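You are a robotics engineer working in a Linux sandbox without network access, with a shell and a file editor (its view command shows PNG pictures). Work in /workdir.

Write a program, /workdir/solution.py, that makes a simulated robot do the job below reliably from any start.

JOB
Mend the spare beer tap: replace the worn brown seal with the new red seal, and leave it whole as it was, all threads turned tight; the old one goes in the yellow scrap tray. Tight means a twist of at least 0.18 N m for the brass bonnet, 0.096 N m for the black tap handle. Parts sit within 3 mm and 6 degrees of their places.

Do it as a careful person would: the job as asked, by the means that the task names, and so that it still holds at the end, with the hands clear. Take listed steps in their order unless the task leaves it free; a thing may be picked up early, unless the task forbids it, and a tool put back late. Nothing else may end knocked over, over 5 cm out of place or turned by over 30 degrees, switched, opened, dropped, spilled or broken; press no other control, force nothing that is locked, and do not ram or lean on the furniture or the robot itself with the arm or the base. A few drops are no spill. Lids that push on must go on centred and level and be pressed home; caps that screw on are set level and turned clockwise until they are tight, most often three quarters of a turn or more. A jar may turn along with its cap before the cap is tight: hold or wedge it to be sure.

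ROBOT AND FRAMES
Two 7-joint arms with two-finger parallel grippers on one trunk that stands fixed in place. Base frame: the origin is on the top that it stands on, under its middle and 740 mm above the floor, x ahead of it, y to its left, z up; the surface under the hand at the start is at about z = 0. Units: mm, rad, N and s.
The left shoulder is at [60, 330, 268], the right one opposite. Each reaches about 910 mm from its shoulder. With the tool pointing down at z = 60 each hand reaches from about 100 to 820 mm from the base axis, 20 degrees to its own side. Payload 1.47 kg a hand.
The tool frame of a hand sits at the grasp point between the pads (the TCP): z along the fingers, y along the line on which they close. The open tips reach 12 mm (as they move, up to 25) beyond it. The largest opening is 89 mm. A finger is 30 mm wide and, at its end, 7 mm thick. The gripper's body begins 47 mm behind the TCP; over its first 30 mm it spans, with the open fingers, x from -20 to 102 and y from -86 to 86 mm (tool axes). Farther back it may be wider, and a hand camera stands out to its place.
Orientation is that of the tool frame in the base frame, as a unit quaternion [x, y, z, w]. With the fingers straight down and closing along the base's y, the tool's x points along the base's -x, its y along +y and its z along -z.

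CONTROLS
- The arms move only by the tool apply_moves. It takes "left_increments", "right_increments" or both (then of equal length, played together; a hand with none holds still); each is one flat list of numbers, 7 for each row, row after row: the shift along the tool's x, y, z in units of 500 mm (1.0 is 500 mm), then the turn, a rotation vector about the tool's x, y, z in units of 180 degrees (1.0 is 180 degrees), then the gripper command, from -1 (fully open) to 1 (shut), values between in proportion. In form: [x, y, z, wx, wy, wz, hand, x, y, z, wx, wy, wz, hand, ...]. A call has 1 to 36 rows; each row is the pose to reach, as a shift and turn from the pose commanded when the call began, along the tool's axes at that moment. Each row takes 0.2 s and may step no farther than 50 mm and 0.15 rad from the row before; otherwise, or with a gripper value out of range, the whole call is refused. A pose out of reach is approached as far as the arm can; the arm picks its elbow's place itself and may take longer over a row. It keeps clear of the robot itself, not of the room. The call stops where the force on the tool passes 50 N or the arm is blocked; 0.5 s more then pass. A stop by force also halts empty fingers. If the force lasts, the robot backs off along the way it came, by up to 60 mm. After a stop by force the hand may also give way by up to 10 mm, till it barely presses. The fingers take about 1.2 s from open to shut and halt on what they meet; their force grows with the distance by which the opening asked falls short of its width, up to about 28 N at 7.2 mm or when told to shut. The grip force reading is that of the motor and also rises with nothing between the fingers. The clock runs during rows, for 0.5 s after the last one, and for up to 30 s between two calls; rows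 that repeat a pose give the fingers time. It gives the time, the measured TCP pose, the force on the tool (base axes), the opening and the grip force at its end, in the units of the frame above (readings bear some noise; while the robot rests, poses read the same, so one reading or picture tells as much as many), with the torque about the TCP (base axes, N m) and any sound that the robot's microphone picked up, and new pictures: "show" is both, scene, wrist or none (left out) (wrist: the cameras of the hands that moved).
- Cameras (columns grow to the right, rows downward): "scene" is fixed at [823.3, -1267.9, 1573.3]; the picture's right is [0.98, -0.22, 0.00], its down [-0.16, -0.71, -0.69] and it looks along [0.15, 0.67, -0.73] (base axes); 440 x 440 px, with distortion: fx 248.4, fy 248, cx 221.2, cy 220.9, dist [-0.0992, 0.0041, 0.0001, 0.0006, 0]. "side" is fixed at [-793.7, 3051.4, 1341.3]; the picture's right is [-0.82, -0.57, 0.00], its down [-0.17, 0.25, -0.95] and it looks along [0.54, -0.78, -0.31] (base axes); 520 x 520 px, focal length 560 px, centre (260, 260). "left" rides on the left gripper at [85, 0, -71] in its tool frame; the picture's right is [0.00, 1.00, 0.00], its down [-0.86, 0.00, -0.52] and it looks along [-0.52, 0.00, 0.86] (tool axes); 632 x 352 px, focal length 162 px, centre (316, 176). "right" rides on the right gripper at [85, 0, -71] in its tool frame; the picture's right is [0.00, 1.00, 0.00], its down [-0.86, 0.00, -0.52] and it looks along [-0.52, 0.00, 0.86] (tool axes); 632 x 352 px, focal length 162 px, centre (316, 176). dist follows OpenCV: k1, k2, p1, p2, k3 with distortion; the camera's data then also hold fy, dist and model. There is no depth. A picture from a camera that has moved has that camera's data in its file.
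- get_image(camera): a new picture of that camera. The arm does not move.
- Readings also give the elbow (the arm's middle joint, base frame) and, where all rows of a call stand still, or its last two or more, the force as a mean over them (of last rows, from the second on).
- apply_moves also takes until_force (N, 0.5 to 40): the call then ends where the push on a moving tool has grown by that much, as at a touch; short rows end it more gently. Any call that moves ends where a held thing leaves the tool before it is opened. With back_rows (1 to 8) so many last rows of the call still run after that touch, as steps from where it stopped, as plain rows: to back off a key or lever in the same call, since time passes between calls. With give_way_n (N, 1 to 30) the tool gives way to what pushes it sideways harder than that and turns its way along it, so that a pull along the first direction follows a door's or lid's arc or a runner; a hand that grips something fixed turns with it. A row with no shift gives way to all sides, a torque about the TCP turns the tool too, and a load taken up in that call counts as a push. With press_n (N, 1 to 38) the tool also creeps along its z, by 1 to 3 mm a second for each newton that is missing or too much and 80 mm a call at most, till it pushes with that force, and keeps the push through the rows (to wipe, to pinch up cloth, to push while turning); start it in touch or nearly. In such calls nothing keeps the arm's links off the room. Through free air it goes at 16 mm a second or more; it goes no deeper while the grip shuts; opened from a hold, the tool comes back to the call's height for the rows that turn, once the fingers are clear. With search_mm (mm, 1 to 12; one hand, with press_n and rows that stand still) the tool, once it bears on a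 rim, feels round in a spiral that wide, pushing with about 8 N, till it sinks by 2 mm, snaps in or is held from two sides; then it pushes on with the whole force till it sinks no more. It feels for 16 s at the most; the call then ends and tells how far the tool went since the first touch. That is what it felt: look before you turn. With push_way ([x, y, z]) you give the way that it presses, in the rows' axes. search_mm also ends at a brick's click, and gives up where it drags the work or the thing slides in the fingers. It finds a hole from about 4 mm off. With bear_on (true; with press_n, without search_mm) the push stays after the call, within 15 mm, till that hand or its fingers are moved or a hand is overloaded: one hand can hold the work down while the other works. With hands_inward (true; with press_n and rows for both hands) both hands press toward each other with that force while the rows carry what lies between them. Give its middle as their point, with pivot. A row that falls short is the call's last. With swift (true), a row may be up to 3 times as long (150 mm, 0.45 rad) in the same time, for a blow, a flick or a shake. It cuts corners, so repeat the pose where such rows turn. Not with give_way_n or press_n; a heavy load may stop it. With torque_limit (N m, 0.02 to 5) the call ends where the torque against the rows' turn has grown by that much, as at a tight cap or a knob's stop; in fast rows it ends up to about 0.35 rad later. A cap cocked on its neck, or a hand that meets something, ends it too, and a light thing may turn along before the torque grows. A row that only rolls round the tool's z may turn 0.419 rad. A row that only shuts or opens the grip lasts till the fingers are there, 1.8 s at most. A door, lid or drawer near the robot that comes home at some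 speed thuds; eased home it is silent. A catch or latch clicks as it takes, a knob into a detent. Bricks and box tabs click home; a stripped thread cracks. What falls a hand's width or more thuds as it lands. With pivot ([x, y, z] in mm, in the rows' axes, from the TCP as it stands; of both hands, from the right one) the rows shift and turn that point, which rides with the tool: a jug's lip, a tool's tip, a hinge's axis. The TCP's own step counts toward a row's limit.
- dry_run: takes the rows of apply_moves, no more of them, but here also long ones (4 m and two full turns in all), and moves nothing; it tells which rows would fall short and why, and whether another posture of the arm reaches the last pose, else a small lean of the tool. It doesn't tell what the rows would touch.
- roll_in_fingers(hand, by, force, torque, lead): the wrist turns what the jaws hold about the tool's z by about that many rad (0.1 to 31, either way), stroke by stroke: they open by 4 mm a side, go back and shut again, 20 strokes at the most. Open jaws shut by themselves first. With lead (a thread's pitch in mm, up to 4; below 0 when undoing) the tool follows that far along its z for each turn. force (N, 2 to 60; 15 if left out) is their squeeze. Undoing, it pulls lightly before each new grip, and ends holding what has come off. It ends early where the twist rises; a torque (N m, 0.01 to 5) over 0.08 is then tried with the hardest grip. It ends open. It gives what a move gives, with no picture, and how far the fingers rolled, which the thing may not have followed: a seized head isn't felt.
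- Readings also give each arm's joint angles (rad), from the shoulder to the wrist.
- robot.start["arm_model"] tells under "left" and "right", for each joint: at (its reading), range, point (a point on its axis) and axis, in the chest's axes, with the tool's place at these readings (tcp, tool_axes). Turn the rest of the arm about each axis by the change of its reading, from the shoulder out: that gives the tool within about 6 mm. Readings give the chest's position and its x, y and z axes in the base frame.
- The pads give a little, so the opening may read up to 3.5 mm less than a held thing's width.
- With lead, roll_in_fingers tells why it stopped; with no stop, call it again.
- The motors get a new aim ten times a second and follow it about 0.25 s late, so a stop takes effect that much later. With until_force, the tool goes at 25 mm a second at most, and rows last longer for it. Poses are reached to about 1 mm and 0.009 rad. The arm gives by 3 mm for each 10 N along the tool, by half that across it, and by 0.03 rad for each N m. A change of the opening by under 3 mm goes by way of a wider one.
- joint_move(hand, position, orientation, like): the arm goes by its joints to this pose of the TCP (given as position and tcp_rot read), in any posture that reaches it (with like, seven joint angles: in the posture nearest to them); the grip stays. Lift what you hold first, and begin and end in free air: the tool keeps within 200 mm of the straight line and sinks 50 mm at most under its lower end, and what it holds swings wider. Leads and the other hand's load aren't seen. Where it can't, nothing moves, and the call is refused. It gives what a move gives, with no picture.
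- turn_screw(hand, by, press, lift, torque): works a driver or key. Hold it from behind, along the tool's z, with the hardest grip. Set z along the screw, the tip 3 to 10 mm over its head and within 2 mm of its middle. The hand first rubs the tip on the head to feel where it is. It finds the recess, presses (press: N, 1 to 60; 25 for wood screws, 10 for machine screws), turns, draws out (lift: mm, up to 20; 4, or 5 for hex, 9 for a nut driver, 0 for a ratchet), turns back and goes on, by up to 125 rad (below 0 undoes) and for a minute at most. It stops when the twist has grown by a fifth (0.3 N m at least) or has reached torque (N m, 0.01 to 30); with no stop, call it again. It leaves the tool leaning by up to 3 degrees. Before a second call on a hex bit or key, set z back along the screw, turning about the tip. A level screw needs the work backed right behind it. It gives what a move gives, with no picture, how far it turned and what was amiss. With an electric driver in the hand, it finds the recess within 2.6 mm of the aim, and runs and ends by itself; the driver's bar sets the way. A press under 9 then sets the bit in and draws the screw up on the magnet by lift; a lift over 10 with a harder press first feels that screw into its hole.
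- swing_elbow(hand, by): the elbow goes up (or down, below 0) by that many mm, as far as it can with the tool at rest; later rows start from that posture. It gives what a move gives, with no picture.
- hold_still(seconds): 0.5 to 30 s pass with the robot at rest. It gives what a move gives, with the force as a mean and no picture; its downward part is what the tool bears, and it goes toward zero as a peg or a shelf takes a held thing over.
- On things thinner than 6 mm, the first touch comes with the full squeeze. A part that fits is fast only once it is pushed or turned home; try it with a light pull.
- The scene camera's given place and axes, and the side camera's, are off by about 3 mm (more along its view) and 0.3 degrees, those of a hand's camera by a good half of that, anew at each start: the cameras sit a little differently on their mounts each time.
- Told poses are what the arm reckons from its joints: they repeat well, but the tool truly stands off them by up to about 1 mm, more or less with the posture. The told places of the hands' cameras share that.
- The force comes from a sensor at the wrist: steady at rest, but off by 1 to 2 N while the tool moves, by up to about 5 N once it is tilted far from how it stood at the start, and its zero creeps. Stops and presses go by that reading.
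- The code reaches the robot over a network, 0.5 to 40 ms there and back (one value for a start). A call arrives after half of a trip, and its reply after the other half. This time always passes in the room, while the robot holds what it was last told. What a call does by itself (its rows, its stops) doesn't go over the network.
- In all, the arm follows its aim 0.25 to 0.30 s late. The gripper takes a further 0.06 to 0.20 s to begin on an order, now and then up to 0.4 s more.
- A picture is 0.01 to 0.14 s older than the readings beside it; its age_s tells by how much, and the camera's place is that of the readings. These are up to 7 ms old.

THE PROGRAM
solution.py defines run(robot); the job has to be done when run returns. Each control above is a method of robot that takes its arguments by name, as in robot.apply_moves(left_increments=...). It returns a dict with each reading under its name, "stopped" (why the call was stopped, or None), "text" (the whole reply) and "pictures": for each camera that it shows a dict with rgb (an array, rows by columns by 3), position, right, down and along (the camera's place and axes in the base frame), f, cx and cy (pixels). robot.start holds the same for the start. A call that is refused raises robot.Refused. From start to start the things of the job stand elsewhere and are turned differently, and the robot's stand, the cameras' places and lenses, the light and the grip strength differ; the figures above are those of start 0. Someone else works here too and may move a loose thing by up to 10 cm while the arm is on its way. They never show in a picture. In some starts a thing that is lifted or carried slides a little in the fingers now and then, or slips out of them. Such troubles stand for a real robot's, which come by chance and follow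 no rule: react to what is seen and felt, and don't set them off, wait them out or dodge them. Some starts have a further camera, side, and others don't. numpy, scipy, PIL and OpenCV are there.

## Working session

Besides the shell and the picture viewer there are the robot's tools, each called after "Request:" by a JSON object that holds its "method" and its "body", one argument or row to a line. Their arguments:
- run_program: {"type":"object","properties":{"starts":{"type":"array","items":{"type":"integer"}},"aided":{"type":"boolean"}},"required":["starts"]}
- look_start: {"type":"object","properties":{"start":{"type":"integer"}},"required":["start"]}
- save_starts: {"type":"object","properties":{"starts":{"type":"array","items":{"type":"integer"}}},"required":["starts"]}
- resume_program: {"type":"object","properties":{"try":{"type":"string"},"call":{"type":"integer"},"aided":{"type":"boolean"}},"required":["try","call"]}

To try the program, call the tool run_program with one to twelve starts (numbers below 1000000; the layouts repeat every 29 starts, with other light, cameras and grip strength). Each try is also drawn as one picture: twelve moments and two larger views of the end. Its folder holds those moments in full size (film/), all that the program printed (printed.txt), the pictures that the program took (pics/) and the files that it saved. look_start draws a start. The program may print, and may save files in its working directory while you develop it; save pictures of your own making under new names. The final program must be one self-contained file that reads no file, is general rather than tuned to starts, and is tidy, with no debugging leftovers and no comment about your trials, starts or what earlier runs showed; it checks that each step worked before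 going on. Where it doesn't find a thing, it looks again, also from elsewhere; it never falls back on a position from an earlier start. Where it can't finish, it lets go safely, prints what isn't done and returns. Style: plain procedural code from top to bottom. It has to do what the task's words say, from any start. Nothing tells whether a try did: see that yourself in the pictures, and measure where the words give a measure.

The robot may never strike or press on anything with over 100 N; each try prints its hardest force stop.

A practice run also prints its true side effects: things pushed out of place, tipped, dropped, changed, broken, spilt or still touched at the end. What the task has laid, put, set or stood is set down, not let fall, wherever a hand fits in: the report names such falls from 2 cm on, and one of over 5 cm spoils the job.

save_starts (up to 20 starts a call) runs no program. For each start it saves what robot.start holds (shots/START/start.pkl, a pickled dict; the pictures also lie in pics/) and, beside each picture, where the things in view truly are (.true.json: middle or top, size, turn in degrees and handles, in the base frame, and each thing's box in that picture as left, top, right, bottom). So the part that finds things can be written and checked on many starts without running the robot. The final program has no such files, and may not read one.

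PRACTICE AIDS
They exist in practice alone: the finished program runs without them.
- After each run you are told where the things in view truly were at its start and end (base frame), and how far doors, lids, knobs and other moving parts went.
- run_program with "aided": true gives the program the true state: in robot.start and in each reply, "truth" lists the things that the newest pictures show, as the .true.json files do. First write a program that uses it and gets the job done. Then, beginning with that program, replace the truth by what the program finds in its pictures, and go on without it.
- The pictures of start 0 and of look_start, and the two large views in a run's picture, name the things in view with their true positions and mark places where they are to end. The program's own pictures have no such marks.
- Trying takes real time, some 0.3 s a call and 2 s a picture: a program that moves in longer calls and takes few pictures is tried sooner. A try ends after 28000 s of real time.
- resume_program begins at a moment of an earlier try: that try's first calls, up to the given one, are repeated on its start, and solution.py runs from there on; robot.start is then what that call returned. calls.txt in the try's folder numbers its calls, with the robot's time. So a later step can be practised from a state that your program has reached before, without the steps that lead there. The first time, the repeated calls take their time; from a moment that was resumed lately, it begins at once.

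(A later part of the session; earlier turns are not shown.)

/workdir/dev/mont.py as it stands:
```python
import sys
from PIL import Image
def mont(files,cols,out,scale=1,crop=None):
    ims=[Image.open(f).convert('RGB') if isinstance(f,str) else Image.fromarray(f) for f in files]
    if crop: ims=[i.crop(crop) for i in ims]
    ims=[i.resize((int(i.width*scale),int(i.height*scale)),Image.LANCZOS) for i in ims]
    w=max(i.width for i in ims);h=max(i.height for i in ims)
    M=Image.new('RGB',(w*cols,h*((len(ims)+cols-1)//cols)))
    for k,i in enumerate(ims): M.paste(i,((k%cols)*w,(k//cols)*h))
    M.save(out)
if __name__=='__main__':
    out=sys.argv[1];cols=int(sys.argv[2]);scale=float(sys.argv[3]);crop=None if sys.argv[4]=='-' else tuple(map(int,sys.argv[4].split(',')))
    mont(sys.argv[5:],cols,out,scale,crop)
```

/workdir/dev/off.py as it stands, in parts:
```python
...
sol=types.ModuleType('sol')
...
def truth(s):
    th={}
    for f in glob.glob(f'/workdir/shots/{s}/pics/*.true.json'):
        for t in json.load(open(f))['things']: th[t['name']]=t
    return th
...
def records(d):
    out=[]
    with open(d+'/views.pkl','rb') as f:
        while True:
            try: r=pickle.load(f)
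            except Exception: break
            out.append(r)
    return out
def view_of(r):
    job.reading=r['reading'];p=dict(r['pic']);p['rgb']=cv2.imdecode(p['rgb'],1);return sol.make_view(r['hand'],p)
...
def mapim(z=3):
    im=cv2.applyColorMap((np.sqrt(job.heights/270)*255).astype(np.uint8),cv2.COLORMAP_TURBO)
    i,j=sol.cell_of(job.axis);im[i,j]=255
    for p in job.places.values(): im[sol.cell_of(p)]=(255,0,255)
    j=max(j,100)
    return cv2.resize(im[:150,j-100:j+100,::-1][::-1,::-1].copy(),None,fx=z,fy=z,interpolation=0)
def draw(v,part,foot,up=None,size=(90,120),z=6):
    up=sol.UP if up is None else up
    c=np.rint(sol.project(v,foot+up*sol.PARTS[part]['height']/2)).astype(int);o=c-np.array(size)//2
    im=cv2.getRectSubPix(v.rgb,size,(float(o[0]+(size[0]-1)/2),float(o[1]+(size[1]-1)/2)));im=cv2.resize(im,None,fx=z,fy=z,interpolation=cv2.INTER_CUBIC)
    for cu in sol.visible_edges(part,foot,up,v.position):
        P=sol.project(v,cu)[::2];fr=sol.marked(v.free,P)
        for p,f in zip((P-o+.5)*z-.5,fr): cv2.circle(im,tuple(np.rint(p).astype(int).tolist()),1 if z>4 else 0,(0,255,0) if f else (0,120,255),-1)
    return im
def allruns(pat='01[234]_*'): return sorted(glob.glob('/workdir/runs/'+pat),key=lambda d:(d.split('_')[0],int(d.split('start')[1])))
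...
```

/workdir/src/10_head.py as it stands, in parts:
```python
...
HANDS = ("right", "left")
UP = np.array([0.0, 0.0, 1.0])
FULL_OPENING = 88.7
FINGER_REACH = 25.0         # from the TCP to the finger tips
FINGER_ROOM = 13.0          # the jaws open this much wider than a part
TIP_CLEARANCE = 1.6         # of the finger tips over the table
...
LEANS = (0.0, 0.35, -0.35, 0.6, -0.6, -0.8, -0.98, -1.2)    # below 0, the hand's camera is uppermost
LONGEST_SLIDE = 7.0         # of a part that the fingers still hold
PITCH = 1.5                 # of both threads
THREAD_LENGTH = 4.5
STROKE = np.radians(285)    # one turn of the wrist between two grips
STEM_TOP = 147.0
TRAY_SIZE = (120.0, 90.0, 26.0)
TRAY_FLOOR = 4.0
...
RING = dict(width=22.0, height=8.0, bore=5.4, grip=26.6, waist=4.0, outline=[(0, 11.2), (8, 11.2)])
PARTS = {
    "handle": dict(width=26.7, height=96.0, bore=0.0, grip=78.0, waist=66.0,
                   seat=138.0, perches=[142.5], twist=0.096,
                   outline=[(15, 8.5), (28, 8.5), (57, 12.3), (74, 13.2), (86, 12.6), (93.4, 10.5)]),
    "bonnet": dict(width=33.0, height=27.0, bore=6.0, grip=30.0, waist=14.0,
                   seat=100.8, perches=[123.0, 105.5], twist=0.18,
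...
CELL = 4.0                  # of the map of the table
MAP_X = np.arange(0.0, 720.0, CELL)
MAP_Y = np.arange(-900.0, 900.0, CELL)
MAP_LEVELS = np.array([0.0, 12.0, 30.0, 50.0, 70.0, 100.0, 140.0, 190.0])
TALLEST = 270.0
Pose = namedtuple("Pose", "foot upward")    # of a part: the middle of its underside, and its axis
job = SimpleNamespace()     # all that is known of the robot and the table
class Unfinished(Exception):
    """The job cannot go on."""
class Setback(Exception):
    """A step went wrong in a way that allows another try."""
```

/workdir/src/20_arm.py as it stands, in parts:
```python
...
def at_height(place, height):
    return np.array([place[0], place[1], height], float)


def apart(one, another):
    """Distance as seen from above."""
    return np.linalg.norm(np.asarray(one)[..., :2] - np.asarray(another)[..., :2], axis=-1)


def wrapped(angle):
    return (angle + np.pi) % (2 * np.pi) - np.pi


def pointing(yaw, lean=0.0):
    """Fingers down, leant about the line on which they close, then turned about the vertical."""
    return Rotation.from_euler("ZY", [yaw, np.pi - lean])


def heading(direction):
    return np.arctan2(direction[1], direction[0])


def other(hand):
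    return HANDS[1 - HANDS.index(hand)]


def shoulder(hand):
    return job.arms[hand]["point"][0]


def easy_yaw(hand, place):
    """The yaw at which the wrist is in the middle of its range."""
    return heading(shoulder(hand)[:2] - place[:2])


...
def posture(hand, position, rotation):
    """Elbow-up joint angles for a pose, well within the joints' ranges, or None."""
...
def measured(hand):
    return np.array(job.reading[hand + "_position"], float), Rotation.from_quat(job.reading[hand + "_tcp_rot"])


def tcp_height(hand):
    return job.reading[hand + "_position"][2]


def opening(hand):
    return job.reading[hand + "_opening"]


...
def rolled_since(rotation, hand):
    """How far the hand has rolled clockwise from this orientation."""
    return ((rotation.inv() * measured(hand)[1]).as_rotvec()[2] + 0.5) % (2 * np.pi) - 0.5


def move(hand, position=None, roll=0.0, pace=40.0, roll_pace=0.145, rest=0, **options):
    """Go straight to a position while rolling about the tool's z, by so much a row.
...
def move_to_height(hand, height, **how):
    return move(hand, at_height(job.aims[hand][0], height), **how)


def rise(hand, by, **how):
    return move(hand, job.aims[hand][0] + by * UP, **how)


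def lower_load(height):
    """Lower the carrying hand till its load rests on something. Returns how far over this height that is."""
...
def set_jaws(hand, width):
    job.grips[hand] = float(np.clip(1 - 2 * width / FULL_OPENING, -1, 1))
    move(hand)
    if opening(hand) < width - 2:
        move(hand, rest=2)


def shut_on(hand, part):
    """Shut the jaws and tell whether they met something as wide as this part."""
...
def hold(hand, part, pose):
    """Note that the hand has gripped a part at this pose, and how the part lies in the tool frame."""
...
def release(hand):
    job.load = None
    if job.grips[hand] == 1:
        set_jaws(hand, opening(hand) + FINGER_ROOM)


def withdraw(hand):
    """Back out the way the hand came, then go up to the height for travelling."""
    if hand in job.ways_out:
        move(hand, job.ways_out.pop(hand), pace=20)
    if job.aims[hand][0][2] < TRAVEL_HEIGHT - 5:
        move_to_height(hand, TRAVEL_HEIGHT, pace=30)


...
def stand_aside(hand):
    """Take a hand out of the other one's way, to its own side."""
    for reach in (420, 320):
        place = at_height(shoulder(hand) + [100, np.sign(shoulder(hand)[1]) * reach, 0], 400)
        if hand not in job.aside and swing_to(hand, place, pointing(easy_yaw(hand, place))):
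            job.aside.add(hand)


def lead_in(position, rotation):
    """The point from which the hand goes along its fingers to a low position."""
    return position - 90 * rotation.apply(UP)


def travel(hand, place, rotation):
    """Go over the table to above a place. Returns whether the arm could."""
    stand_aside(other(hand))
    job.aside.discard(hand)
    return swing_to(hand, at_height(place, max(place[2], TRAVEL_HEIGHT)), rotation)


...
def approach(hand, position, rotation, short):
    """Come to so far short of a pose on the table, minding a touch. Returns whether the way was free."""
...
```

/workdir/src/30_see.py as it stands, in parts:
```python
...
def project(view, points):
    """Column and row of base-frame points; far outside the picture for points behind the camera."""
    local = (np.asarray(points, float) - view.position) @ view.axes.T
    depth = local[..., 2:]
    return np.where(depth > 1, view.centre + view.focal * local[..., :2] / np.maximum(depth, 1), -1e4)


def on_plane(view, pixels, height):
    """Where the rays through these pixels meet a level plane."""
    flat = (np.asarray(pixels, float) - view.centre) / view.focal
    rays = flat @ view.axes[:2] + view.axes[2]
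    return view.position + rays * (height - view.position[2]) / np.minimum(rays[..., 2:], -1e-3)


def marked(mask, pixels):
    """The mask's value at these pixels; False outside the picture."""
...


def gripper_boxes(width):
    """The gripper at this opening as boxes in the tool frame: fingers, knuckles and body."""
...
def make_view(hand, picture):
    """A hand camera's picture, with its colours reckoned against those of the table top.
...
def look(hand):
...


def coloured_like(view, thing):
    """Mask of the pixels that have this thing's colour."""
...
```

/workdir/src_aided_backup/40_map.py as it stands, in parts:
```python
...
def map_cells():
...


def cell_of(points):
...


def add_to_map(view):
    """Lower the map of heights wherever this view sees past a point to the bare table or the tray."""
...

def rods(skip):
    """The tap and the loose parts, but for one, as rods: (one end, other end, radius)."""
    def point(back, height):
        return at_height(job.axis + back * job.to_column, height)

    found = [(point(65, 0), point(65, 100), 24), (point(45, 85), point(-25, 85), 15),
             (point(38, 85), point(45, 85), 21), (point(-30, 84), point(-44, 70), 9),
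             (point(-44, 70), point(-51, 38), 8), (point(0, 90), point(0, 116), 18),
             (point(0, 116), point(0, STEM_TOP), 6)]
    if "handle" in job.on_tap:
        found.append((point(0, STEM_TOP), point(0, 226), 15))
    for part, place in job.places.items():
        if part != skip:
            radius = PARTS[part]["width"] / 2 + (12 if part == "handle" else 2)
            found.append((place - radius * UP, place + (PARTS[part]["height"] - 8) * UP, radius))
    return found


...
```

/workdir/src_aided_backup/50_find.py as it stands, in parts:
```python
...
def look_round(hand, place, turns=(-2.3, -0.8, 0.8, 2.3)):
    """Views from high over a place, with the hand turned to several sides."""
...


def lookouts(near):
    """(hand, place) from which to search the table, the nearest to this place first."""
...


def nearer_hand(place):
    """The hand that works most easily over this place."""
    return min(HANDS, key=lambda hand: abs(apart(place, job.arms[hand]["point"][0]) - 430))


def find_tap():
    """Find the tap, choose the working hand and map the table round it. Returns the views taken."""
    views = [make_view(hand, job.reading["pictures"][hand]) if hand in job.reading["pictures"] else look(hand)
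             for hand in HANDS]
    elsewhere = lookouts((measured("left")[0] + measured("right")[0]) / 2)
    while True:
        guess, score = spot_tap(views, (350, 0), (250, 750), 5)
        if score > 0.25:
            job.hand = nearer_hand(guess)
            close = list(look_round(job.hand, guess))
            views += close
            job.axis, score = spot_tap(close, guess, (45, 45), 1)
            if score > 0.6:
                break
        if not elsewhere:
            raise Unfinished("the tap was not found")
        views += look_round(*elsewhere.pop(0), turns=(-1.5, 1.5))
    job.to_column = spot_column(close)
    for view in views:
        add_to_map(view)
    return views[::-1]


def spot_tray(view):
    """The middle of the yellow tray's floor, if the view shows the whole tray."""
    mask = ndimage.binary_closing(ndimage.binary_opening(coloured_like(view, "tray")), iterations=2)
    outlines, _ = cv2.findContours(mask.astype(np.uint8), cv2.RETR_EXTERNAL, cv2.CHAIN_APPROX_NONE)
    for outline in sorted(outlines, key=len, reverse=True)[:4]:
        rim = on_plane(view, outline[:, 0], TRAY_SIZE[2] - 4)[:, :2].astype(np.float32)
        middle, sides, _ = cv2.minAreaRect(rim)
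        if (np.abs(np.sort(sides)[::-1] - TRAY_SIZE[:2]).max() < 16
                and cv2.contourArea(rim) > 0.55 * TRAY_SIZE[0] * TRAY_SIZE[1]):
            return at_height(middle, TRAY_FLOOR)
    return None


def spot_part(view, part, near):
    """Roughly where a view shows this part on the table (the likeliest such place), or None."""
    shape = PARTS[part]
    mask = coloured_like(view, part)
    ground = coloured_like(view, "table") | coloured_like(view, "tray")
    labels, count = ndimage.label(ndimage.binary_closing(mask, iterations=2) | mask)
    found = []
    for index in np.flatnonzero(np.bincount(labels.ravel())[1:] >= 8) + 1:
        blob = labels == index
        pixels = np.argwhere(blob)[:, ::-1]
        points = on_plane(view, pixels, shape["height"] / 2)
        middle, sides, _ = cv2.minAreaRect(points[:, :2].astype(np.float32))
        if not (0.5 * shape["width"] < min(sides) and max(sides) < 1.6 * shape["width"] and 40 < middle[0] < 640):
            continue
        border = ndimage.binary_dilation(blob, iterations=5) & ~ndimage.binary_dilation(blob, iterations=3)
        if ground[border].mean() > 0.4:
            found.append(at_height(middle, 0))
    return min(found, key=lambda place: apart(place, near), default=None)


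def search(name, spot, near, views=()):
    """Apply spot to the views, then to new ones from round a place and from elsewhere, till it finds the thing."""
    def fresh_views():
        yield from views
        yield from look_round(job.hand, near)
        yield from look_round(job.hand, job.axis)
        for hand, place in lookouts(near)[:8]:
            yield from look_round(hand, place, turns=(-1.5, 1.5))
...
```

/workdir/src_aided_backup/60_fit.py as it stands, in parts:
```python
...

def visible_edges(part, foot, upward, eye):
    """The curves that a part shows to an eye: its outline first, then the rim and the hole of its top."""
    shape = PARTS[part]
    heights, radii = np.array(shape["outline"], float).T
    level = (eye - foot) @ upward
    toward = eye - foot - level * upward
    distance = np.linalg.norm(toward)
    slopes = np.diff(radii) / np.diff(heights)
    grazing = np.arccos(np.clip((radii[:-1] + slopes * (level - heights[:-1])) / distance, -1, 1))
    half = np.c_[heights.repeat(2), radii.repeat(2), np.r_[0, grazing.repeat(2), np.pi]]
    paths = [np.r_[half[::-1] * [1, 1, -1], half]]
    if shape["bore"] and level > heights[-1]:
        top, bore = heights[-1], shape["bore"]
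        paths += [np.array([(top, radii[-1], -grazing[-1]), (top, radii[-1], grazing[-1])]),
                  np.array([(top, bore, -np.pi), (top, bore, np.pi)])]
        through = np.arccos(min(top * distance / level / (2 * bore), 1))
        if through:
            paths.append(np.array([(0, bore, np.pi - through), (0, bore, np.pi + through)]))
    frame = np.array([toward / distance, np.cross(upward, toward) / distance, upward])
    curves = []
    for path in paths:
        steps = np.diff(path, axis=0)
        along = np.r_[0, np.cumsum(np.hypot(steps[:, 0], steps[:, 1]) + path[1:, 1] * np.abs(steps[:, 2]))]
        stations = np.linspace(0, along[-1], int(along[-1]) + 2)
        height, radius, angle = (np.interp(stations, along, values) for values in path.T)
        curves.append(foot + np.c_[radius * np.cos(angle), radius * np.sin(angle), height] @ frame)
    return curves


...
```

```bash
cd /workdir && cat > dev/ed.py <<'E'
def sub(f,a,b,n=1):
    f='/workdir/src/'+f;s=open(f).read(); assert s.count(a)>=1,(f,a); open(f,'w').write(s.replace(a,b) if n==0 else s.replace(a,b,n))
def cut(f,a,b,new):
    f='/workdir/src/'+f;s=open(f).read(); i=s.index(a); j=s.index(b,i) if b else len(s); open(f,'w').write(s[:i]+new+s[j:])
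E
git init -q . 2>/dev/null; rm -rf .git
mv src/60_fit.py src/35_fit.py
cd dev && python3 - <<'E'
from ed import *
f='35_fit.py'
cut(f,"def visible_edges",None,'''def visible_edges(part, pose, eye):
    """The curves that a part shows to an eye: its outline first, then the rim and the hole of its top."""
    shape = PARTS[part]
    heights, radii = np.array(shape["outline"], float).T
    top, bore = heights[-1], shape["bore"]
    level = (eye - pose.foot) @ pose.upward
    toward = eye - pose.foot - level * pose.upward
    distance = np.linalg.norm(toward)
    slopes = np.diff(radii) / np.diff(heights)
    grazing = np.arccos(np.clip((radii[:-1] + slopes * (level - heights[:-1])) / distance, -1, 1))
    angles = np.r_[np.pi * (level < heights[0]), grazing.repeat(2), np.pi * (level > top)]
    half = np.c_[heights.repeat(2), radii.repeat(2), angles]
    paths = [np.r_[half[::-1] * [1, 1, -1], half]]
    if bore and level > top:
        paths += [np.array([(top, radii[-1], -grazing[-1]), (top, radii[-1], grazing[-1])]),
                  np.array([(top, bore, -np.pi), (top, bore, np.pi)])]
        through = np.arccos(min(top * distance / level / (2 * bore), 1))
        if through:
            paths.append(np.array([(0, bore, np.pi - through), (0, bore, np.pi + through)]))
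    frame = np.array([toward / distance, np.cross(pose.upward, toward) / distance, pose.upward])
    curves = []
    for path in paths:
        steps = np.diff(path, axis=0)
        along = np.r_[0, np.cumsum(np.hypot(steps[:, 0], steps[:, 1]) + path[1:, 1] * np.abs(steps[:, 2]))]
        stations = np.linspace(0, along[-1], int(along[-1]) + 2)
        height, radius, angle = (np.interp(stations, along, values) for values in path.T)
        curves.append(pose.foot + np.c_[radius * np.cos(angle), radius * np.sin(angle), height] @ frame)
    return curves


def either_side(view, curves, shifts, gap):
    """For each shift of the curves, the pixels that lie so far inside and outside them, where they are in sight."""
    points = np.concatenate(curves)
    normals = np.concatenate([np.gradient(project(view, curve), axis=0)[:, ::-1] * [1, -1] for curve in curves])
    normals /= np.linalg.norm(normals, axis=1, keepdims=True) + 1e-9
    shown = marked(view.free, project(view, points))
    pixels = project(view, points[shown] + shifts[:, None])
    return pixels + gap * normals[shown], pixels - gap * normals[shown]


def colour_match(view, part, pose, shifts):
    """For each shift of a part, the share of its outline that has the part's colour inside and another outside."""
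    outline = visible_edges(part, pose, view.position)[0]
    depth = max((pose.foot - view.position) @ view.axes[2], 50)
    gap = max(0.1 * PARTS[part]["width"] * view.focal[0] / depth, 1.4)
    inside, outside = either_side(view, [outline], shifts, gap)
    mask = coloured_like(view, part)
    return (marked(mask, inside) & ~marked(mask, outside)).sum(axis=1) / max(inside.shape[1], 0.8 * len(outline))


def edge_match(view, part, pose, shifts):
    """For each shift of a part, how sharply the picture changes across the part's edges."""
    sides = either_side(view, visible_edges(part, pose, view.position), shifts, 0.7)
    if not sides[0].size:
        return np.zeros(len(shifts))
    inside, outside = (cv2.remap(view.tones, pixels.astype(np.float32), None, cv2.INTER_CUBIC,
                                 borderMode=cv2.BORDER_REPLICATE) for pixels in sides)
    return np.sqrt(np.linalg.norm(inside - outside, axis=-1)).mean(axis=1)


def best_fit(match, view, part, pose, span, steps):
    """Slide a part about on its level, within span and in ever finer steps. Returns the best match and its pose."""
    for step in steps:
        ticks = np.arange(-span, span + step / 2, step)
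        shifts = np.array(np.meshgrid(ticks, ticks, [0.0])).reshape(3, -1).T
        scores = match(view, part, pose, shifts)
        pose, span = Pose(pose.foot + shifts[scores == scores.max()].mean(axis=0), pose.upward), step
    return scores.max(), pose


''')

f='40_map.py'
cut(f,"def rods(skip):",None,'''def tray_depth(points):
    """How far points lie within the tray's rim, as seen from above; below 0 outside it."""
    across = np.abs((points[..., :2] - job.tray.middle[:2]) @ job.tray.axes.T)
    return (np.array(TRAY_SIZE[:2]) / 2 - across).min(axis=-1)


def plate_depth(points):
    """How far points lie within the edge of the tap's foot plate; below 0 outside it."""
    axes = np.array([job.to_column, job.to_column[::-1] * [-1, 1]])
    return 45 - np.abs((points[..., :2] - job.axis - 65 * job.to_column) @ axes.T).max(axis=-1)


def floor_under(place):
    return TRAY_FLOOR if tray_depth(place) > 0 else PLATE_TOP if plate_depth(place) > 0 else 0.0


def rods(skip):
    """The tap, the tray's walls and the loose parts, but for one, as rods: (one end, other end, radius)."""
    def point(back, height):
        return at_height(job.axis + back * job.to_column, height)

    found = [(point(65, 0), point(65, 100), 24), (point(45, 85), point(-25, 85), 15),
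             (point(38, 85), point(45, 85), 21), (point(-30, 84), point(-44, 70), 9),
             (point(-44, 70), point(-51, 38), 8), (point(0, 90), point(0, 116), 18),
             (point(0, 116), point(0, STEM_TOP), 6)]
    if "handle" in job.on_tap:
        found.append((point(0, STEM_TOP), point(0, 226), 15))
    corners = job.tray.middle[:2] + np.array([(1, 1), (1, -1), (-1, -1), (-1, 1)]) * TRAY_SIZE[:2] / 2 @ job.tray.axes
    found += [(at_height(corners[side - 1], height), at_height(corners[side], height), 4)
              for side in range(4) for height in (8, 22)]
    for part, (foot, upward) in job.places.items():
        if part != skip:
            radius = PARTS[part]["width"] / 2 + (12 if part == "handle" else 2)
            found.append((foot - 4 * upward, foot + (PARTS[part]["height"] - 8) * upward, radius))
    return found


def room_finder(part):
    """A function that tells how much room there is round points, with this part left out."""
    cells = map_cells()
    ceiling = np.where(apart(cells, job.axis - 15 * job.to_column) < 45, MAP_LEVELS[2], TALLEST)
    ceiling[plate_depth(cells) > -13] = MAP_LEVELS[1]
    ceiling[tray_depth(cells) > -8] = 0
    heights = np.where(plate_depth(cells) > 0, MAP_LEVELS[1], np.minimum(job.heights, ceiling))
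    if part in job.places:
        heights[apart(cells, waist_of(part, job.places[part])) < PARTS[part]["width"] / 2 + 10] = 0
    distances = np.array([ndimage.distance_transform_edt(heights <= level) for level in MAP_LEVELS]) * CELL - CELL / 2
    obstacles = rods(part)

    def room(points):
        level = np.maximum(np.searchsorted(MAP_LEVELS, points[..., 2], "right") - 1, 0)
        least = np.where(points[..., 2] > TALLEST, 1e3, distances[(level, *cell_of(points))])
        for start, end, radius in obstacles:
            share = np.clip((points - start) @ (end - start) / ((end - start) @ (end - start)), 0, 1)
            nearest = start + share[..., None] * (end - start)
            least = np.minimum(least, np.linalg.norm(points - nearest, axis=-1) - radius)
        return least

    return room


def hand_points(width):
    """Points all through the gripper, its camera and the wrist, in the tool frame."""
    boxes = gripper_boxes(width) + [((20, 104), (-42, 42), (-115, -47)), ((-48, 48), (-48, 48), (-290, -150))]
    clouds = []
    for box in boxes:
        spacing = 7 if box[2][1] > -20 else 17
        ticks = [np.linspace(low, high, int(abs(high - low) / spacing) + 2) for low, high in box]
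        clouds.append(np.array(np.meshgrid(*ticks)).reshape(3, -1).T)
    return np.concatenate(clouds)


def room_for_hand(room, cloud, position, rotation):
    """The least room round the hand at a pose and on its way there."""
    points, entry = rotation.apply(cloud), lead_in(position, rotation)
    return min(room(points + station).min() for station in [*np.linspace(position, entry, 4), entry + 40 * UP])


def waist_of(part, pose):
    return pose.foot + PARTS[part]["waist"] * pose.upward


def tip_drop(rotation):
    """How far the lowest corner of the finger tips lies under the TCP."""
    across, _, fingers = rotation.as_matrix().T
    return 15 * abs(across[2]) - FINGER_REACH * fingers[2]


def standing_lean(upward):
    """The lean at which a part stands upright that has this axis in the tool frame."""
    return np.arctan2(-upward[0], -upward[2])


def grip_position(part, pose, rotation):
    """Where the TCP must be to grip a part so that it can be stood up, or None.

    A leaning hand takes the part with the lower corner of its pads.
    """
    upward = rotation.inv().apply(pose.upward)
    if abs(upward[1]) > 0.3 or not min(LEANS) - 0.05 < standing_lean(upward) < max(LEANS) + 0.05:
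        return None
    across, _, fingers = rotation.as_matrix().T
    pinch = (FINGER_REACH - 4) * fingers - 10 * np.sign(round(across[2], 1)) * across
    if pose.upward[2] > 0.5:
        tips = pose.foot[2] + PARTS[part]["grip"] - FINGER_REACH
    else:
        tips = pose.foot[2] - PARTS[part]["width"] / 2 + TIP_CLEARANCE
    return at_height(waist_of(part, pose) - pinch, tips + tip_drop(rotation))


def ways_to_reach(part, place, hands, leans, position_for, yaws=None):
    """(hand, position, rotation) with room and reach for handling a part at a place, the best first."""
    room, cloud = room_finder(part), hand_points(PARTS[part]["width"] + FINGER_ROOM)
    cramped = []
    for size in sorted({abs(lean) for lean in leans}):
        for hand in hands:
            ways = []
            for lean in [lean for lean in leans if abs(lean) == size]:
                for yaw in np.radians(np.arange(0, 360, 15)) if yaws is None else yaws:
                    rotation = pointing(yaw, lean)
                    position = position_for(rotation)
                    if position is not None:
                        spare = room_for_hand(room, cloud, position, rotation)
                        merit = min(spare, 25) - 2 * abs(wrapped(yaw - easy_yaw(hand, place)))
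                        ways.append((merit, spare, position, rotation))
            for _, spare, position, rotation in sorted(ways, key=lambda way: -way[0]):
                if spare > 0 and posture(hand, position, rotation) is not None:
                    if spare > 5:
                        yield hand, position, rotation
                    else:
                        cramped.append((hand, position, rotation))
    yield from cramped


def free_spots(part, hands):
    """Bare places near the tap where these hands can stand a part, the best first."""
    room = room_finder(part)
    offsets = np.mgrid[-240:241:20, -300:301:20, 0:1].reshape(3, -1).T
    spots = at_height(job.axis, 0) + offsets
    merit = (np.minimum(room(spots + UP), 55) + 0.6 * np.minimum(room(spots + 80 * UP), 120)
             - 0.1 * apart(spots, job.axis) - 0.3 * np.maximum(220 - spots[:, 0], 0)
             - 0.4 * np.maximum(300 - apart(spots, shoulder(other(job.hand))), 0))
    if part == "handle":
        for place in [job.tray.middle, *(pose.foot for pose in job.places.values())]:
            merit += 0.5 * np.minimum(apart(spots, place), 170)
        for share in (0.2, 0.4, 0.6, 0.8):
            merit -= 4 * np.maximum(35 - room(at_height(job.axis, 200) + share * offsets), 0)
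    merit[(room(spots + UP) < 30) | (tray_depth(spots) > -30)] = -np.inf
    while merit.max() > -np.inf:
        spot = spots[merit.argmax()]
        merit[merit.argmax()] = -np.inf
        if all(posture(hand, spot + shift + RING["grip"] * UP, pointing(easy_yaw(hand, spot))) is not None
               for hand in hands for shift in ([20, 20, 0], [20, -20, 0], [-20, 20, 0], [-20, -20, 0])):
            merit[apart(spots, spot) < 45] = -np.inf
            yield spot


''')
sub('10_head.py',"TRAY_SIZE =","PLATE_TOP = 5.0\nTRAY_SIZE =")

f='50_find.py'
cut(f,"def nearer_hand","def find_tap",'''def strain(hand, place):
    """How far a place lies outside the ring in which a hand works with ease."""
    distance = apart(place, shoulder(hand))
    return max(0, 265 - distance, distance - 610) + 0.03 * abs(distance - 430)


def nearer_hand(place):
    return min(HANDS, key=lambda hand: strain(hand, place))


''')
sub(f,'''"""Find the tap, choose the working hand and map the table round it. Returns the views taken."""''','''"""Find the tap and map the table round it. Returns the views taken."""''')
cut(f,"def spot_tray",None,'''def spot_tray(view):
    """The middle of the yellow tray's floor and the directions of its sides, if the view shows the whole tray."""
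    mask = ndimage.binary_closing(ndimage.binary_opening(coloured_like(view, "tray")), iterations=2)
    in_sight = ndimage.binary_erosion(view.free, iterations=4)
    outlines, _ = cv2.findContours(mask.astype(np.uint8), cv2.RETR_EXTERNAL, cv2.CHAIN_APPROX_NONE)
    for outline in sorted(outlines, key=len, reverse=True)[:4]:
        rim = on_plane(view, outline[:, 0], TRAY_SIZE[2] - 4)[:, :2].astype(np.float32)
        middle, sides, angle = cv2.minAreaRect(rim)
        if (np.abs(np.sort(sides)[::-1] - TRAY_SIZE[:2]).max() < 16 and marked(in_sight, outline).all()
                and cv2.contourArea(rim) > 0.55 * TRAY_SIZE[0] * TRAY_SIZE[1]):
            turn = Rotation.from_euler("z", angle + 90 * (sides[1] > sides[0]), degrees=True)
            return SimpleNamespace(middle=at_height(middle, TRAY_FLOOR), axes=turn.as_matrix()[:2, :2].T)
    return None


def ground_share(view, place, radii, *grounds):
    """The share of circles round a place that is coloured like one of these grounds, of what is in sight."""
    angles = np.radians(np.arange(0, 360, 10))
    circle = np.c_[np.cos(angles), np.sin(angles), np.zeros(len(angles))]
    pixels = project(view, np.concatenate([place + radius * circle for radius in radii]))
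    bare = np.any([marked(coloured_like(view, ground), pixels) for ground in grounds], axis=0)
    return bare.sum() / max(marked(view.free, pixels).sum(), 1)


def stances(part, place):
    """The poses in which a part may rest with its middle over a place: upright first, then on its side."""
    shape, floor = PARTS[part], floor_under(place)
    yield Pose(at_height(place, floor), UP)
    if part in job.dropped:
        for angle in np.radians(np.arange(0, 360, 7.5)):
            upward = np.array([np.cos(angle), np.sin(angle), 0])
            yield Pose(at_height(place, floor + shape["width"] / 2) - upward * shape["height"] / 2, upward)


def patches(view, part):
    """The places on the table where a view shows a patch of a part's colour and roughly its size."""
    shape = PARTS[part]
    mask = cv2.morphologyEx(coloured_like(view, part).astype(np.uint8), cv2.MORPH_OPEN, np.ones((2, 2)))
    _, _, stats, middles = cv2.connectedComponentsWithStats(mask)
    places = on_plane(view, middles[1:], 0.6 * shape["height"])
    sizes = stats[1:, cv2.CC_STAT_AREA] * ((places - view.position) @ view.axes[2] / view.focal[0]) ** 2
    sizes /= shape["width"] * max(shape["width"], shape["height"])
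    return places[(sizes > 0.15) & (sizes < 4) & (places[:, 0] > 30) & (places[:, 0] < 660)
                  & (apart(places, view.position) < 1.3 * view.position[2])]


def spot_part(view, part):
    """The pose in which a view shows a part on the table, as near as may be to its last known place, or None."""
    last = waist_of(part, job.places[part])
    for place in [last, *sorted(patches(view, part), key=lambda place: apart(place, last))]:
        if len(misses_at(part, place)) >= 3:
            continue
        fits = [best_fit(colour_match, view, part, pose, 16, (2, 0.7)) for pose in stances(part, place)]
        least = max(0.7, max(score for score, _ in fits) - 0.1)
        fits = [best_fit(edge_match, view, part, pose, 3, (0.5, 0.1)) for score, pose in fits if score > least]
        if fits:
            pose = max(fits, key=lambda fit: fit[0])[1]
            if ground_share(view, pose.foot, (30, 45), "table", "tray", "peg board") > 0.2:
                return pose
    return None


def misses_at(part, place):
    """The orientations in which a hand has come to this place for a part in vain."""
    return [rotation for name, where, rotation in job.misses if name == part and apart(where, place) < 25]


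def search(name, spot, near, views=()):
    """Apply spot to the views, then to new ones from round a place and from elsewhere, till it finds the thing."""
    def fresh_views():
        yield from views
        yield from look_round(job.hand, near)
        for hand, place in lookouts(near)[:10]:
            yield from look_round(hand, place, turns=(-1.5, 1.5))

    for view in fresh_views():
        found = spot(view)
        if found is not None:
            return found
    raise Unfinished(f"the {name} was not found")


def find_part(part, views=()):
    job.places[part] = search(part, lambda view: spot_part(view, part), job.places[part].foot, views)
    job.missing.discard(part)


def survey():
    """Find the tap, the tray and the new seal, and choose the hand that reaches them best."""
    views = find_tap()
    job.tray = search("scrap tray", spot_tray, job.axis, views)
    job.places["new seal"] = Pose(at_height(job.axis, 0), UP)
    find_part("new seal", views)
    places = [job.axis] * 3 + [job.tray.middle, job.places["new seal"].foot]
    job.hand = min(HANDS, key=lambda hand: sum(strain(hand, place) for place in places))


''')
E
cat > /workdir/src/70_work.py <<'E'
# ---------------------------------------------------------------- parts on the table

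def hand_for(part):
    """The hand that is to bring a part from the table to where it belongs."""
    return nearer_hand(job.tray.middle) if part == "worn seal" else job.hand


def set_down(foot, ground):
    """Stand the carried part on a bare place of the table or the tray. Returns whether that could be done."""
    load = job.load
    hand, part = load.hand, load.part

    def position_for(rotation):
        position = foot - rotation.apply(load.foot)
        return at_height(position, max(position[2], foot[2] + tip_drop(rotation)))

    for _, position, rotation in islice(ways_to_reach(part, foot, [hand], [standing_lean(load.upward)], position_for), 3):
        over = position + 14 * UP
        if not approach(hand, over, rotation, 45):
            continue
        if ground_share(look(hand), foot, (6, 12, 18), ground) < 0.75:
            return False
        if move(hand, over, pace=5, rest=1, until_force=4) or not -6 < lower_load(position[2]) < LONGEST_SLIDE:
            return False
        release(hand)
        job.places[part] = Pose(foot, UP)
        move(hand, job.aims[hand][0] - 55 * rotation.apply(UP), pace=12, rest=1)
        return True
    return False


def check_standing(hand, part):
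    """Make sure that a part which the hand has just let go of stands where it was put."""
    pose = spot_part(look(hand), part)
    if pose is None or apart(pose.foot, job.places[part].foot) > 25 or pose.upward[2] < 0.5:
        job.dropped.add(part)
        raise Setback(f"the {part} does not stand where it was put")
    job.places[part] = pose


def stand_on_table():
    hand, part = job.load.hand, job.load.part
    if not any(set_down(spot, "table") for spot in islice(free_spots(part, {hand, hand_for(part)}), 20)):
        raise Unfinished(f"there is no free spot for the {part}")
    check_standing(hand, part)


def lay_in_tray():
    hand, part = job.load.hand, job.load.part
    if not set_down(job.tray.middle, "tray"):
        job.tray = search("scrap tray", spot_tray, job.tray.middle)
        if not set_down(job.tray.middle, "tray"):
            raise Setback(f"the {hand} hand could not get into the scrap tray")
    check_standing(hand, part)


def missed(hand, part, words):
    """Note that the hand has come for a part in vain, so that it is looked for again and tried from another side."""
    job.misses.append((part, waist_of(part, job.places[part]), job.aims[hand][1]))
    job.missing.add(part)
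    return Setback(words)


def come_near(part):
    """Bring whichever hand has room for it, open, to a little short of a part on the table. Returns that hand."""
    pose = job.places[part]
    place = waist_of(part, pose)
    yaws = None if pose.upward[2] > 0.5 else heading(pose.upward) + np.array([0, np.pi])
    for hand, position, rotation in ways_to_reach(part, place, [hand_for(part), other(hand_for(part))], LEANS,
                                                  lambda rotation: grip_position(part, pose, rotation), yaws):
        if all((rotation * tried.inv()).magnitude() > 0.3 for tried in misses_at(part, place)):
            withdraw(hand)
            set_jaws(hand, PARTS[part]["width"] + FINGER_ROOM)
            if approach(hand, position, rotation, 60):
                return hand
    raise missed(job.hand, part, f"no hand could get at the {part}")


def pick_up(part):
    """Take a part from the table, looking at it twice more on the way down."""
    shape = PARTS[part]
    if part in job.missing:
        find_part(part)
    hand = come_near(part)
    rotation = job.aims[hand][1]
    fingers = rotation.apply(UP)
    for _ in range(2):
        pose = spot_part(look(hand), part)
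        if pose is None:
            raise missed(hand, part, f"the {part} is not to be seen where it was")
        last, job.places[part] = job.places[part], pose
        position = grip_position(part, pose, rotation)
        if position is None or apart(waist_of(part, pose), waist_of(part, last)) > 12:
            raise Setback(f"the {part} does not lie as it was last seen")
        plain = pose.upward[2] > 0.5 and fingers[2] < -0.99
        short = shape["height"] - shape["grip"] + FINGER_REACH + 6 if plain else 45
        if move(hand, position - short * fingers, pace=5, rest=1, until_force=4):
            raise missed(hand, part, f"the hand met something on its way to the {part}")
    if move(hand, position, pace=2, rest=1, until_force=2.5):
        if np.linalg.norm(job.aims[hand][0] - position) > 4:
            raise missed(hand, part, f"the fingers met something beside the {part}")
        rise(hand, 0.8)
    if not shut_on(hand, part):
        raise missed(hand, part, f"the fingers missed the {part}")
    hold(hand, part, pose)
    move(hand, position - 30 * fingers, pace=8)


def check_tray():
    """Make sure that the worn seal lies in the scrap tray."""
    job.tray = search("scrap tray", spot_tray, job.tray.middle)
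    find_part("worn seal")
    if tray_depth(job.places["worn seal"].foot) < 5:
        pick_up("worn seal")
        lay_in_tray()


# ---------------------------------------------------------------- parts on the tap

def go_over_tap(height, turn):
    """Bring the working hand down the stem's axis to a height, turned clockwise from the wrist's middle."""
    hand = job.hand
    if not travel(hand, at_height(job.axis, height), pointing(easy_yaw(hand, job.axis))):
        raise Unfinished("the tap is out of reach")
    if turn:
        move(hand, roll=turn, roll_pace=0.3)
    move_to_height(hand, height, pace=25, rest=1)


def side_on_turn():
    """The least turn from the wrist's middle at which the fingers stand to either side of the tap's body."""
    return wrapped(2 * (easy_yaw(job.hand, job.axis) - heading(job.to_column))) / 2


def lower_round(part, height, turn=0.0):
    """Lower the open fingers round a part whose foot is at this height on the stem."""
    hand, shape = job.hand, PARTS[part]
    withdraw(hand)
    set_jaws(hand, shape["width"] + FINGER_ROOM)
    go_over_tap(height + shape["height"] + FINGER_REACH + 25, turn)
    if move_to_height(hand, height + shape["grip"], pace=4, rest=1, until_force=4):
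        raise Setback(f"the fingers met something on their way round the {part}")


def grip_anew(part, roll):
    """Open, roll the wrist about the stem's axis and grip the part on the tap again."""
    hand = job.hand
    release(hand)
    if apart(job.aims[hand][0], job.axis) > 0.05:
        move(hand, at_height(job.axis, job.aims[hand][0][2]))
    if roll:
        move(hand, roll=roll, roll_pace=0.4)
    if not shut_on(hand, part):
        raise Setback(f"the fingers missed the {part}")


def feel_axis():
    """Find the stem's axis by feel: gripping the screwed-on handle draws the hand to its middle."""
    lower_round("handle", PARTS["handle"]["seat"])
    closings, offsets = [], []
    for roll in (0, np.pi / 2, -np.pi, np.pi / 2):
        grip_anew("handle", roll)
        position, rotation = measured(job.hand)
        closings.append(rotation.apply([0, 1, 0])[:2])
        offsets.append(closings[-1] @ position[:2])
        job.axis = job.axis + np.linalg.lstsq(closings, offsets - np.dot(closings, job.axis), rcond=0.1)[0]


def align_camera():
    """Learn how the camera sits on the working hand, and the exact axis, from four views of the screwed-on bonnet."""
    hand, shape = job.hand, PARTS["bonnet"]
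    pose = Pose(at_height(job.axis, shape["seat"]), UP)
    lower_round("bonnet", shape["seat"], -np.pi / 2)
    equations, errors = [np.eye(3, 5) * 0.1], [np.zeros(3)]
    for lift, roll in ((0, 0), (0, np.pi), (47, 0), (0, -np.pi)):
        rise(hand, lift, roll=roll, pace=15, roll_pace=0.4, rest=1)
        view = look(hand)
        ray = pose.foot + 0.8 * shape["height"] * UP - view.position
        seeming_shift = (np.outer(ray / ray[2], UP) - np.eye(3))[:2] @ view.tool[1].as_matrix()
        equations.append(np.c_[seeming_shift, np.eye(2)])
        errors.append(best_fit(edge_match, view, "bonnet", pose, 8, (0.5, 0.1))[1].foot[:2] - job.axis)
    equations, errors = np.concatenate(equations), np.concatenate(errors)
    solution = np.linalg.lstsq(equations, errors, rcond=None)[0]
    if np.abs(equations @ solution - errors).max() > 1.2 or np.linalg.norm(solution[3:]) > 2.5:
        raise Setback("the views of the bonnet do not agree")
    job.camera_shifts[hand] += solution[:3]
    job.axis = job.axis + solution[3:]


def comes_away():
    """Pull lightly at what the working hand grips. If it is fast, ease off again."""
    hand = job.hand
    before = tcp_height(hand)
    rise(hand, 3.0, pace=1.5, rest=1)
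    if tcp_height(hand) - before > 1.6:
        return True
    rise(hand, -3.0)
    return False


def unscrew(part):
    lower_round(part, PARTS[part]["seat"])
    for stroke in range(9):
        grip_anew(part, STROKE if stroke else STROKE / 2)
        rise(job.hand, PITCH * STROKE / (2 * np.pi), roll=-STROKE)
        if comes_away():
            return
    raise Unfinished(f"the {part} does not come off")


def lift_off_stem(part):
    """Draw the gripped part up and off the stem."""
    hand, shape = job.hand, PARTS[part]
    hold(hand, part, Pose(job.aims[hand][0] - shape["grip"] * UP, UP))
    job.on_tap.discard(part)
    if all(move_to_height(hand, STEM_TOP + shape["grip"] + 12, pace=3, until_force=10) for _ in range(4)):
        release(hand)
        job.on_tap.add(part)
        raise Setback(f"the {part} sticks on the stem")


def take_off(part):
    """Take the topmost part off the tap."""
    if "twist" in PARTS[part]:
        unscrew(part)
    else:
        lower_round(part, PARTS[part]["seat"], side_on_turn())
        grip_anew(part, 0)
    lift_off_stem(part)


def regain_from_stem(part):
    """Feel whether a dropped part has come down on the stem, and take it if so."""
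    for height in PARTS[part]["perches"]:
        lower_round(part, height, side_on_turn())
        if shut_on(job.hand, part):
            lift_off_stem(part)
            return True
        release(job.hand)
    return False


def lower_onto_stem(height):
    """Lower the carried part over the stem till its foot rests at this height, feeling round where it catches."""
    hand, part = job.hand, job.load.part
    start, rotation = job.aims[hand]
    for nudge in [(0, 0), (1.2, 0), (-1.2, 0), (0, 1.2), (0, -1.2), (2.4, 0), (-2.4, 0)]:
        move(hand, at_height(start + rotation.apply([*nudge, 0]), job.aims[hand][0][2]))
        if -4 < lower_load(height + PARTS[part]["grip"]) < LONGEST_SLIDE:
            return
        rise(hand, 1.5)
    lift_off_stem(part)
    raise Setback(f"the {part} does not go down the stem")


def tighten(part):
    """Turn a seated part on in small steps till the wrist, at rest, feels it bear twice the twist asked for."""
    hand, twist = job.hand, PARTS[part]["twist"]
    zero = job.reading[hand + "_moment"][2]
    borne = [0.0]
    while len(borne) < 50 and sum(torque > 2 * twist for torque in borne) < 2:
        move(hand, roll=0.04 if borne[-1] < 1.2 * twist else 0.015 if borne[-1] < 2 * twist else 0.0)
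        borne.append(job.reading[hand + "_moment"][2] - zero)
    if sorted(borne)[-2] < 1.2 * twist:
        raise Setback(f"the {part} does not get tight")


def screw_on(part):
    """Screw the carried part home from the mouth of its thread."""
    hand = job.hand
    turns = 0.0
    rise(hand, -1.2)
    for _ in range(8):
        position, rotation = job.aims[hand]
        pivot = rotation.inv().apply(at_height(job.axis, position[2]) - position)
        seated = rise(hand, -PITCH * STROKE / (2 * np.pi), roll=STROKE, pivot=pivot.tolist(),
                      torque_limit=0.85 * PARTS[part]["twist"])
        stroke = rolled_since(rotation, hand)
        turns += stroke / (2 * np.pi)
        if job.load:
            rise(hand, 1.2)
            if comes_away():
                lift_off_stem(part)
                raise Setback(f"the {part}'s thread did not take")
            job.on_tap.add(part)
        grip_anew(part, -stroke)
        if seated and turns > THREAD_LENGTH / PITCH - 0.5:
            return tighten(part)
    raise Setback(f"the {part} does not screw home")


def put_on():
    """Put the carried part on the tap."""
    hand, part = job.load.hand, job.load.part
    shape = PARTS[part]
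    if hand != job.hand or job.load.upward[2] > -0.99:
        raise Setback(f"the {part} needs a better grip for the tap")
    threaded = "twist" in shape
    go_over_tap(STEM_TOP + shape["grip"] + 25, -STROKE / 2 if threaded else side_on_turn())
    move_to_height(hand, STEM_TOP + shape["grip"] + 8, pace=4, until_force=3)
    lower_onto_stem(shape["seat"] + THREAD_LENGTH * threaded)
    if threaded:
        screw_on(part)
    release(hand)
    job.on_tap.add(part)
    rise(hand, 45, pace=12)


# ---------------------------------------------------------------- the job

def carry(part, deliver):
    """Get a part from wherever it is and deliver it."""
    if part in job.on_tap:
        take_off(part)
    elif not (part in job.missing & job.dropped and regain_from_stem(part)):
        pick_up(part)
    deliver()


def free_hands():
    """Stand a carried part on the table, let go of anything else and draw both hands up."""
    if job.load:
        stand_on_table()
    for hand in HANDS:
        release(hand)
        withdraw(hand)


def clear_hands():
    for hand in HANDS:
        stand_aside(hand)


def persist(step, *arguments):
    """Do a step, beginning it again with free hands after each setback."""
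    for _ in range(12):
        try:
            free_hands()
            return step(*arguments)
        except (Setback, job.robot.Refused) as setback:
            print(f"Trying again: {setback}.")
    raise Unfinished("there were too many setbacks")


def begin(robot):
    job.robot, job.reading = robot, robot.start
    job.arms = {hand: {key: np.array(value) for key, value in robot.start["arm_model"][hand].items()}
                for hand in HANDS}
    job.chest = np.array(robot.start["chest position"], float)
    job.aims = {hand: measured(hand) for hand in HANDS}     # the poses last commanded
    job.grips = {hand: float(np.clip(1 - 2 * opening(hand) / FULL_OPENING, -1, 1)) for hand in HANDS}
    job.ways_out = {}           # where a hand that is down at the table came in
    job.aside = set()           # hands that stand out of the way
    job.load = None             # the part that is being carried
    job.camera_shifts = {hand: np.zeros(3) for hand in HANDS}
    job.table_colours = {}
    job.heights = np.full((len(MAP_X), len(MAP_Y)), TALLEST)
    job.on_tap = {"worn seal", "washer", "bonnet", "handle"}
    job.places = {}             # the last known poses of the parts that lie about
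    job.missing = set()         # parts that have to be looked for
    job.dropped = set()         # parts that may have toppled
    job.misses = []


def run(robot):
    begin(robot)
    steps = [
        ("find the tap, the scrap tray and the new seal", survey),
        ("feel for the tap's axis", feel_axis),
        ("take off the handle", carry, "handle", stand_on_table),
        ("align the hand's camera", align_camera),
        ("take off the bonnet", carry, "bonnet", stand_on_table),
        ("take off the washer", carry, "washer", stand_on_table),
        ("lay the worn seal in the scrap tray", carry, "worn seal", lay_in_tray),
        ("put on the new seal", carry, "new seal", put_on),
        ("put the washer back", carry, "washer", put_on),
        ("screw the bonnet tight", carry, "bonnet", put_on),
        ("screw the handle tight", carry, "handle", put_on),
        ("check that the worn seal is in the scrap tray", check_tray),
    ]
    try:
        while steps:
            persist(*steps[0][1:])
            steps.pop(0)
        print("The tap is mended.")
    except Unfinished as reason:
        print(f"Stopped, because {reason}. Not done: {'; '.join(step[0] for step in steps)}.")
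    try:
        persist(clear_hands)
    except Unfinished as reason:
        print(f"The hands are not clear, because {reason}.")
E
cd /workdir; dev/mk.sh final
```

```text
1243 solution.py
```

```bash
cd /workdir/dev && python3 - <<'E'
s=open('off.py').read()
s=s.replace("sol.visible_edges(part,foot,up,v.position)","sol.visible_edges(part,sol.Pose(foot,up),v.position)").replace("im[sol.cell_of(p)]","im[sol.cell_of(p.foot)]")
s+='''
def surveyed(d):
    s=int(d.split('start')[1]);st=start(s%29);R=records(d)
    V=[sol.make_view(h,st['pictures'][h]) for h in sol.HANDS] if s<29 else []
    V+=[view_of(r) for r in R if 'find_tap' in r['names']];V=V[::-1]
    job.axis=np.array(truth(s%29)['brass bonnet']['centre'][:2]);job.to_column=np.array([1.,0]);job.hand=R[-1]['hand']
    for v in V: sol.add_to_map(v)
    job.tray=next((t for t in map(sol.spot_tray,V) if t is not None),None)
    return s,R,V
'''
open('off.py','w').write(s)
E
cat > t13.py <<'E'
from off import *
for d in allruns():
    s,R,V=surveyed(d);T=truth(s)
    tt=T.get('scrap tray');tc=np.array(tt.get('centre',tt.get('top')))[:2] if tt else np.zeros(2)
    trays=[sol.spot_tray(v) for v in V]
    seal=[r['truth']['new seal']['centre'] for r in R if 'new seal' in r['truth']][0]
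    job.places['new seal']=sol.Pose(sol.at_height(job.axis,0),sol.UP);t0=time.time()
    P=[sol.spot_part(v,'new seal') for v in V]
    places=[job.axis]*3+[job.tray.middle,np.array(seal)]
    h=min(sol.HANDS,key=lambda hand:sum(sol.strain(hand,p) for p in places))
    print(s,'tray',[None if t is None else round(float(sol.apart(t.middle,tc))) for t in trays],'ang',round(np.degrees(sol.heading(job.tray.axes[0]))-(tt['yaw'] if tt else 0))%180,'seal',[None if p is None else round(float(sol.apart(p.foot,seal))) for p in P],round(time.time()-t0,1),h,[round(float(sol.apart(p,sol.shoulder(h)))) for p in places[2:]])
E
python3 t13.py
```

```text
0 tray [None, 5, 4, 1, 3, 0] ang 0 seal [1, 1, 2, 3, 2, 3] 0.1 left [516, 436, 435]
1 tray [None, None, None, 2, 3, 4] ang 177 seal [3, None, 1, 3, 1, 5] 0.1 left [516, 508, 344]
2 tray [3, 6, 7, 2, 7, 5] ang 0 seal [1, 2, 3, 2, 0, 4] 0.1 left [448, 303, 443]
3 tray [3, None, 4, 6, 3, 4] ang 178 seal [2, 3, 2, 1, 2, 3] 0.1 left [396, 358, 272]
4 tray [3, None, 4, 7, None, None] ang 179 seal [2, 1, None, 3, 4, None] 0.1 right [388, 358, 442]
5 tray [None, None, 1, 5, 1, 4] ang 178 seal [1, 2, 4, 1, 1, 4] 0.1 left [474, 497, 435]
6 tray [3, None, 3, 3, 3, 1] ang 1 seal [0, 1, 2, 0, 3, 1] 0.1 left [361, 281, 312]
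7 tray [None, None, None, 3, 1, 2] ang 0 seal [2, 1, 1, 1, 1, 2] 0.1 left [396, 413, 334]
8 tray [12, None, None, 7, 1, 12] ang 179 seal [5, 3, 3, 5, 2, 6] 0.1 left [326, 323, 231]
9 tray [None, 4, 3, 4, 5, 6] ang 1 seal [4, 2, 2, 4, 5, 4] 0.1 left [405, 283, 371]
10 tray [4, 2, 4, None, 9, 5] ang 179 seal [1, None, 2, 1, 5, 3] 0.1 right [458, 514, 412]
11 tray [2, 2, None, 2, 3, 3] ang 179 seal [3, 1, 2, 2, 5, 2] 0.1 left [396, 462, 337]
12 tray [4, None, 8, 8, 5, 8] ang 179 seal [1, 0, 2, 2, 5, 2] 0.1 right [282, 358, 154]
13 tray [None, 5, 6, 6, 1, 5] ang 1 seal [3, 1, 3, 5, 5, 3] 0.1 left [474, 363, 360]
14 tray [5, 7, 3, None, 4, None] ang 0 seal [3, 3, 2, 1, 1, 3] 0.1 right [499, 451, 553]
15 tray [8, None, None, 3, None, 4] ang 1 seal [2, 5, 4, 2, None, 2] 0.1 left [492, 432, 306]
16 tray [None, 5, 5, 3, 2, 1] ang 0 seal [None, 2, 1, 3, 4, 5] 0.1 left [361, 317, 469]
17 tray [None, 5, 7, 1, None, 2] ang 0 seal [None, None, 2, 2, None, 3] 0.0 left [604, 419, 606]
18 tray [4, 2, None, 2, None, 2] ang 0 seal [3, 3, 3, 2, 3, 2] 0.1 left [516, 442, 368]
19 tray [6, 9, 2, None, None, None] ang 179 seal [4, 5, 3, 1, 2, 2] 0.1 right [388, 429, 568]
20 tray [None, None, 5, 7, 2, 0] ang 0 seal [1, 1, None, 2, 2, 2] 0.1 left [434, 466, 378]
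21 tray [5, None, 2, 5, 9, 6] ang 1 seal [3, None, 2, 2, 5, 3] 0.1 left [516, 428, 324]
22 tray [None, 6, 5, 5, 6, 8] ang 0 seal [6, None, 1, 4, 4, 3] 0.1 left [448, 343, 342]
23 tray [None, None, None, 4, 3, 6] ang 179 seal [1, 0, 1, None, 3, 2] 0.1 left [396, 434, 336]
25 tray [5, None, 4, 7, 2, 4] ang 1 seal [2, None, 3, 3, None, 1] 0.1 right [474, 623, 425]
26 tray [None, 6, 3, 2, 1, 5] ang 1 seal [2, 0, 2, None, None, 6] 0.1 right [311, 445, 420]
```

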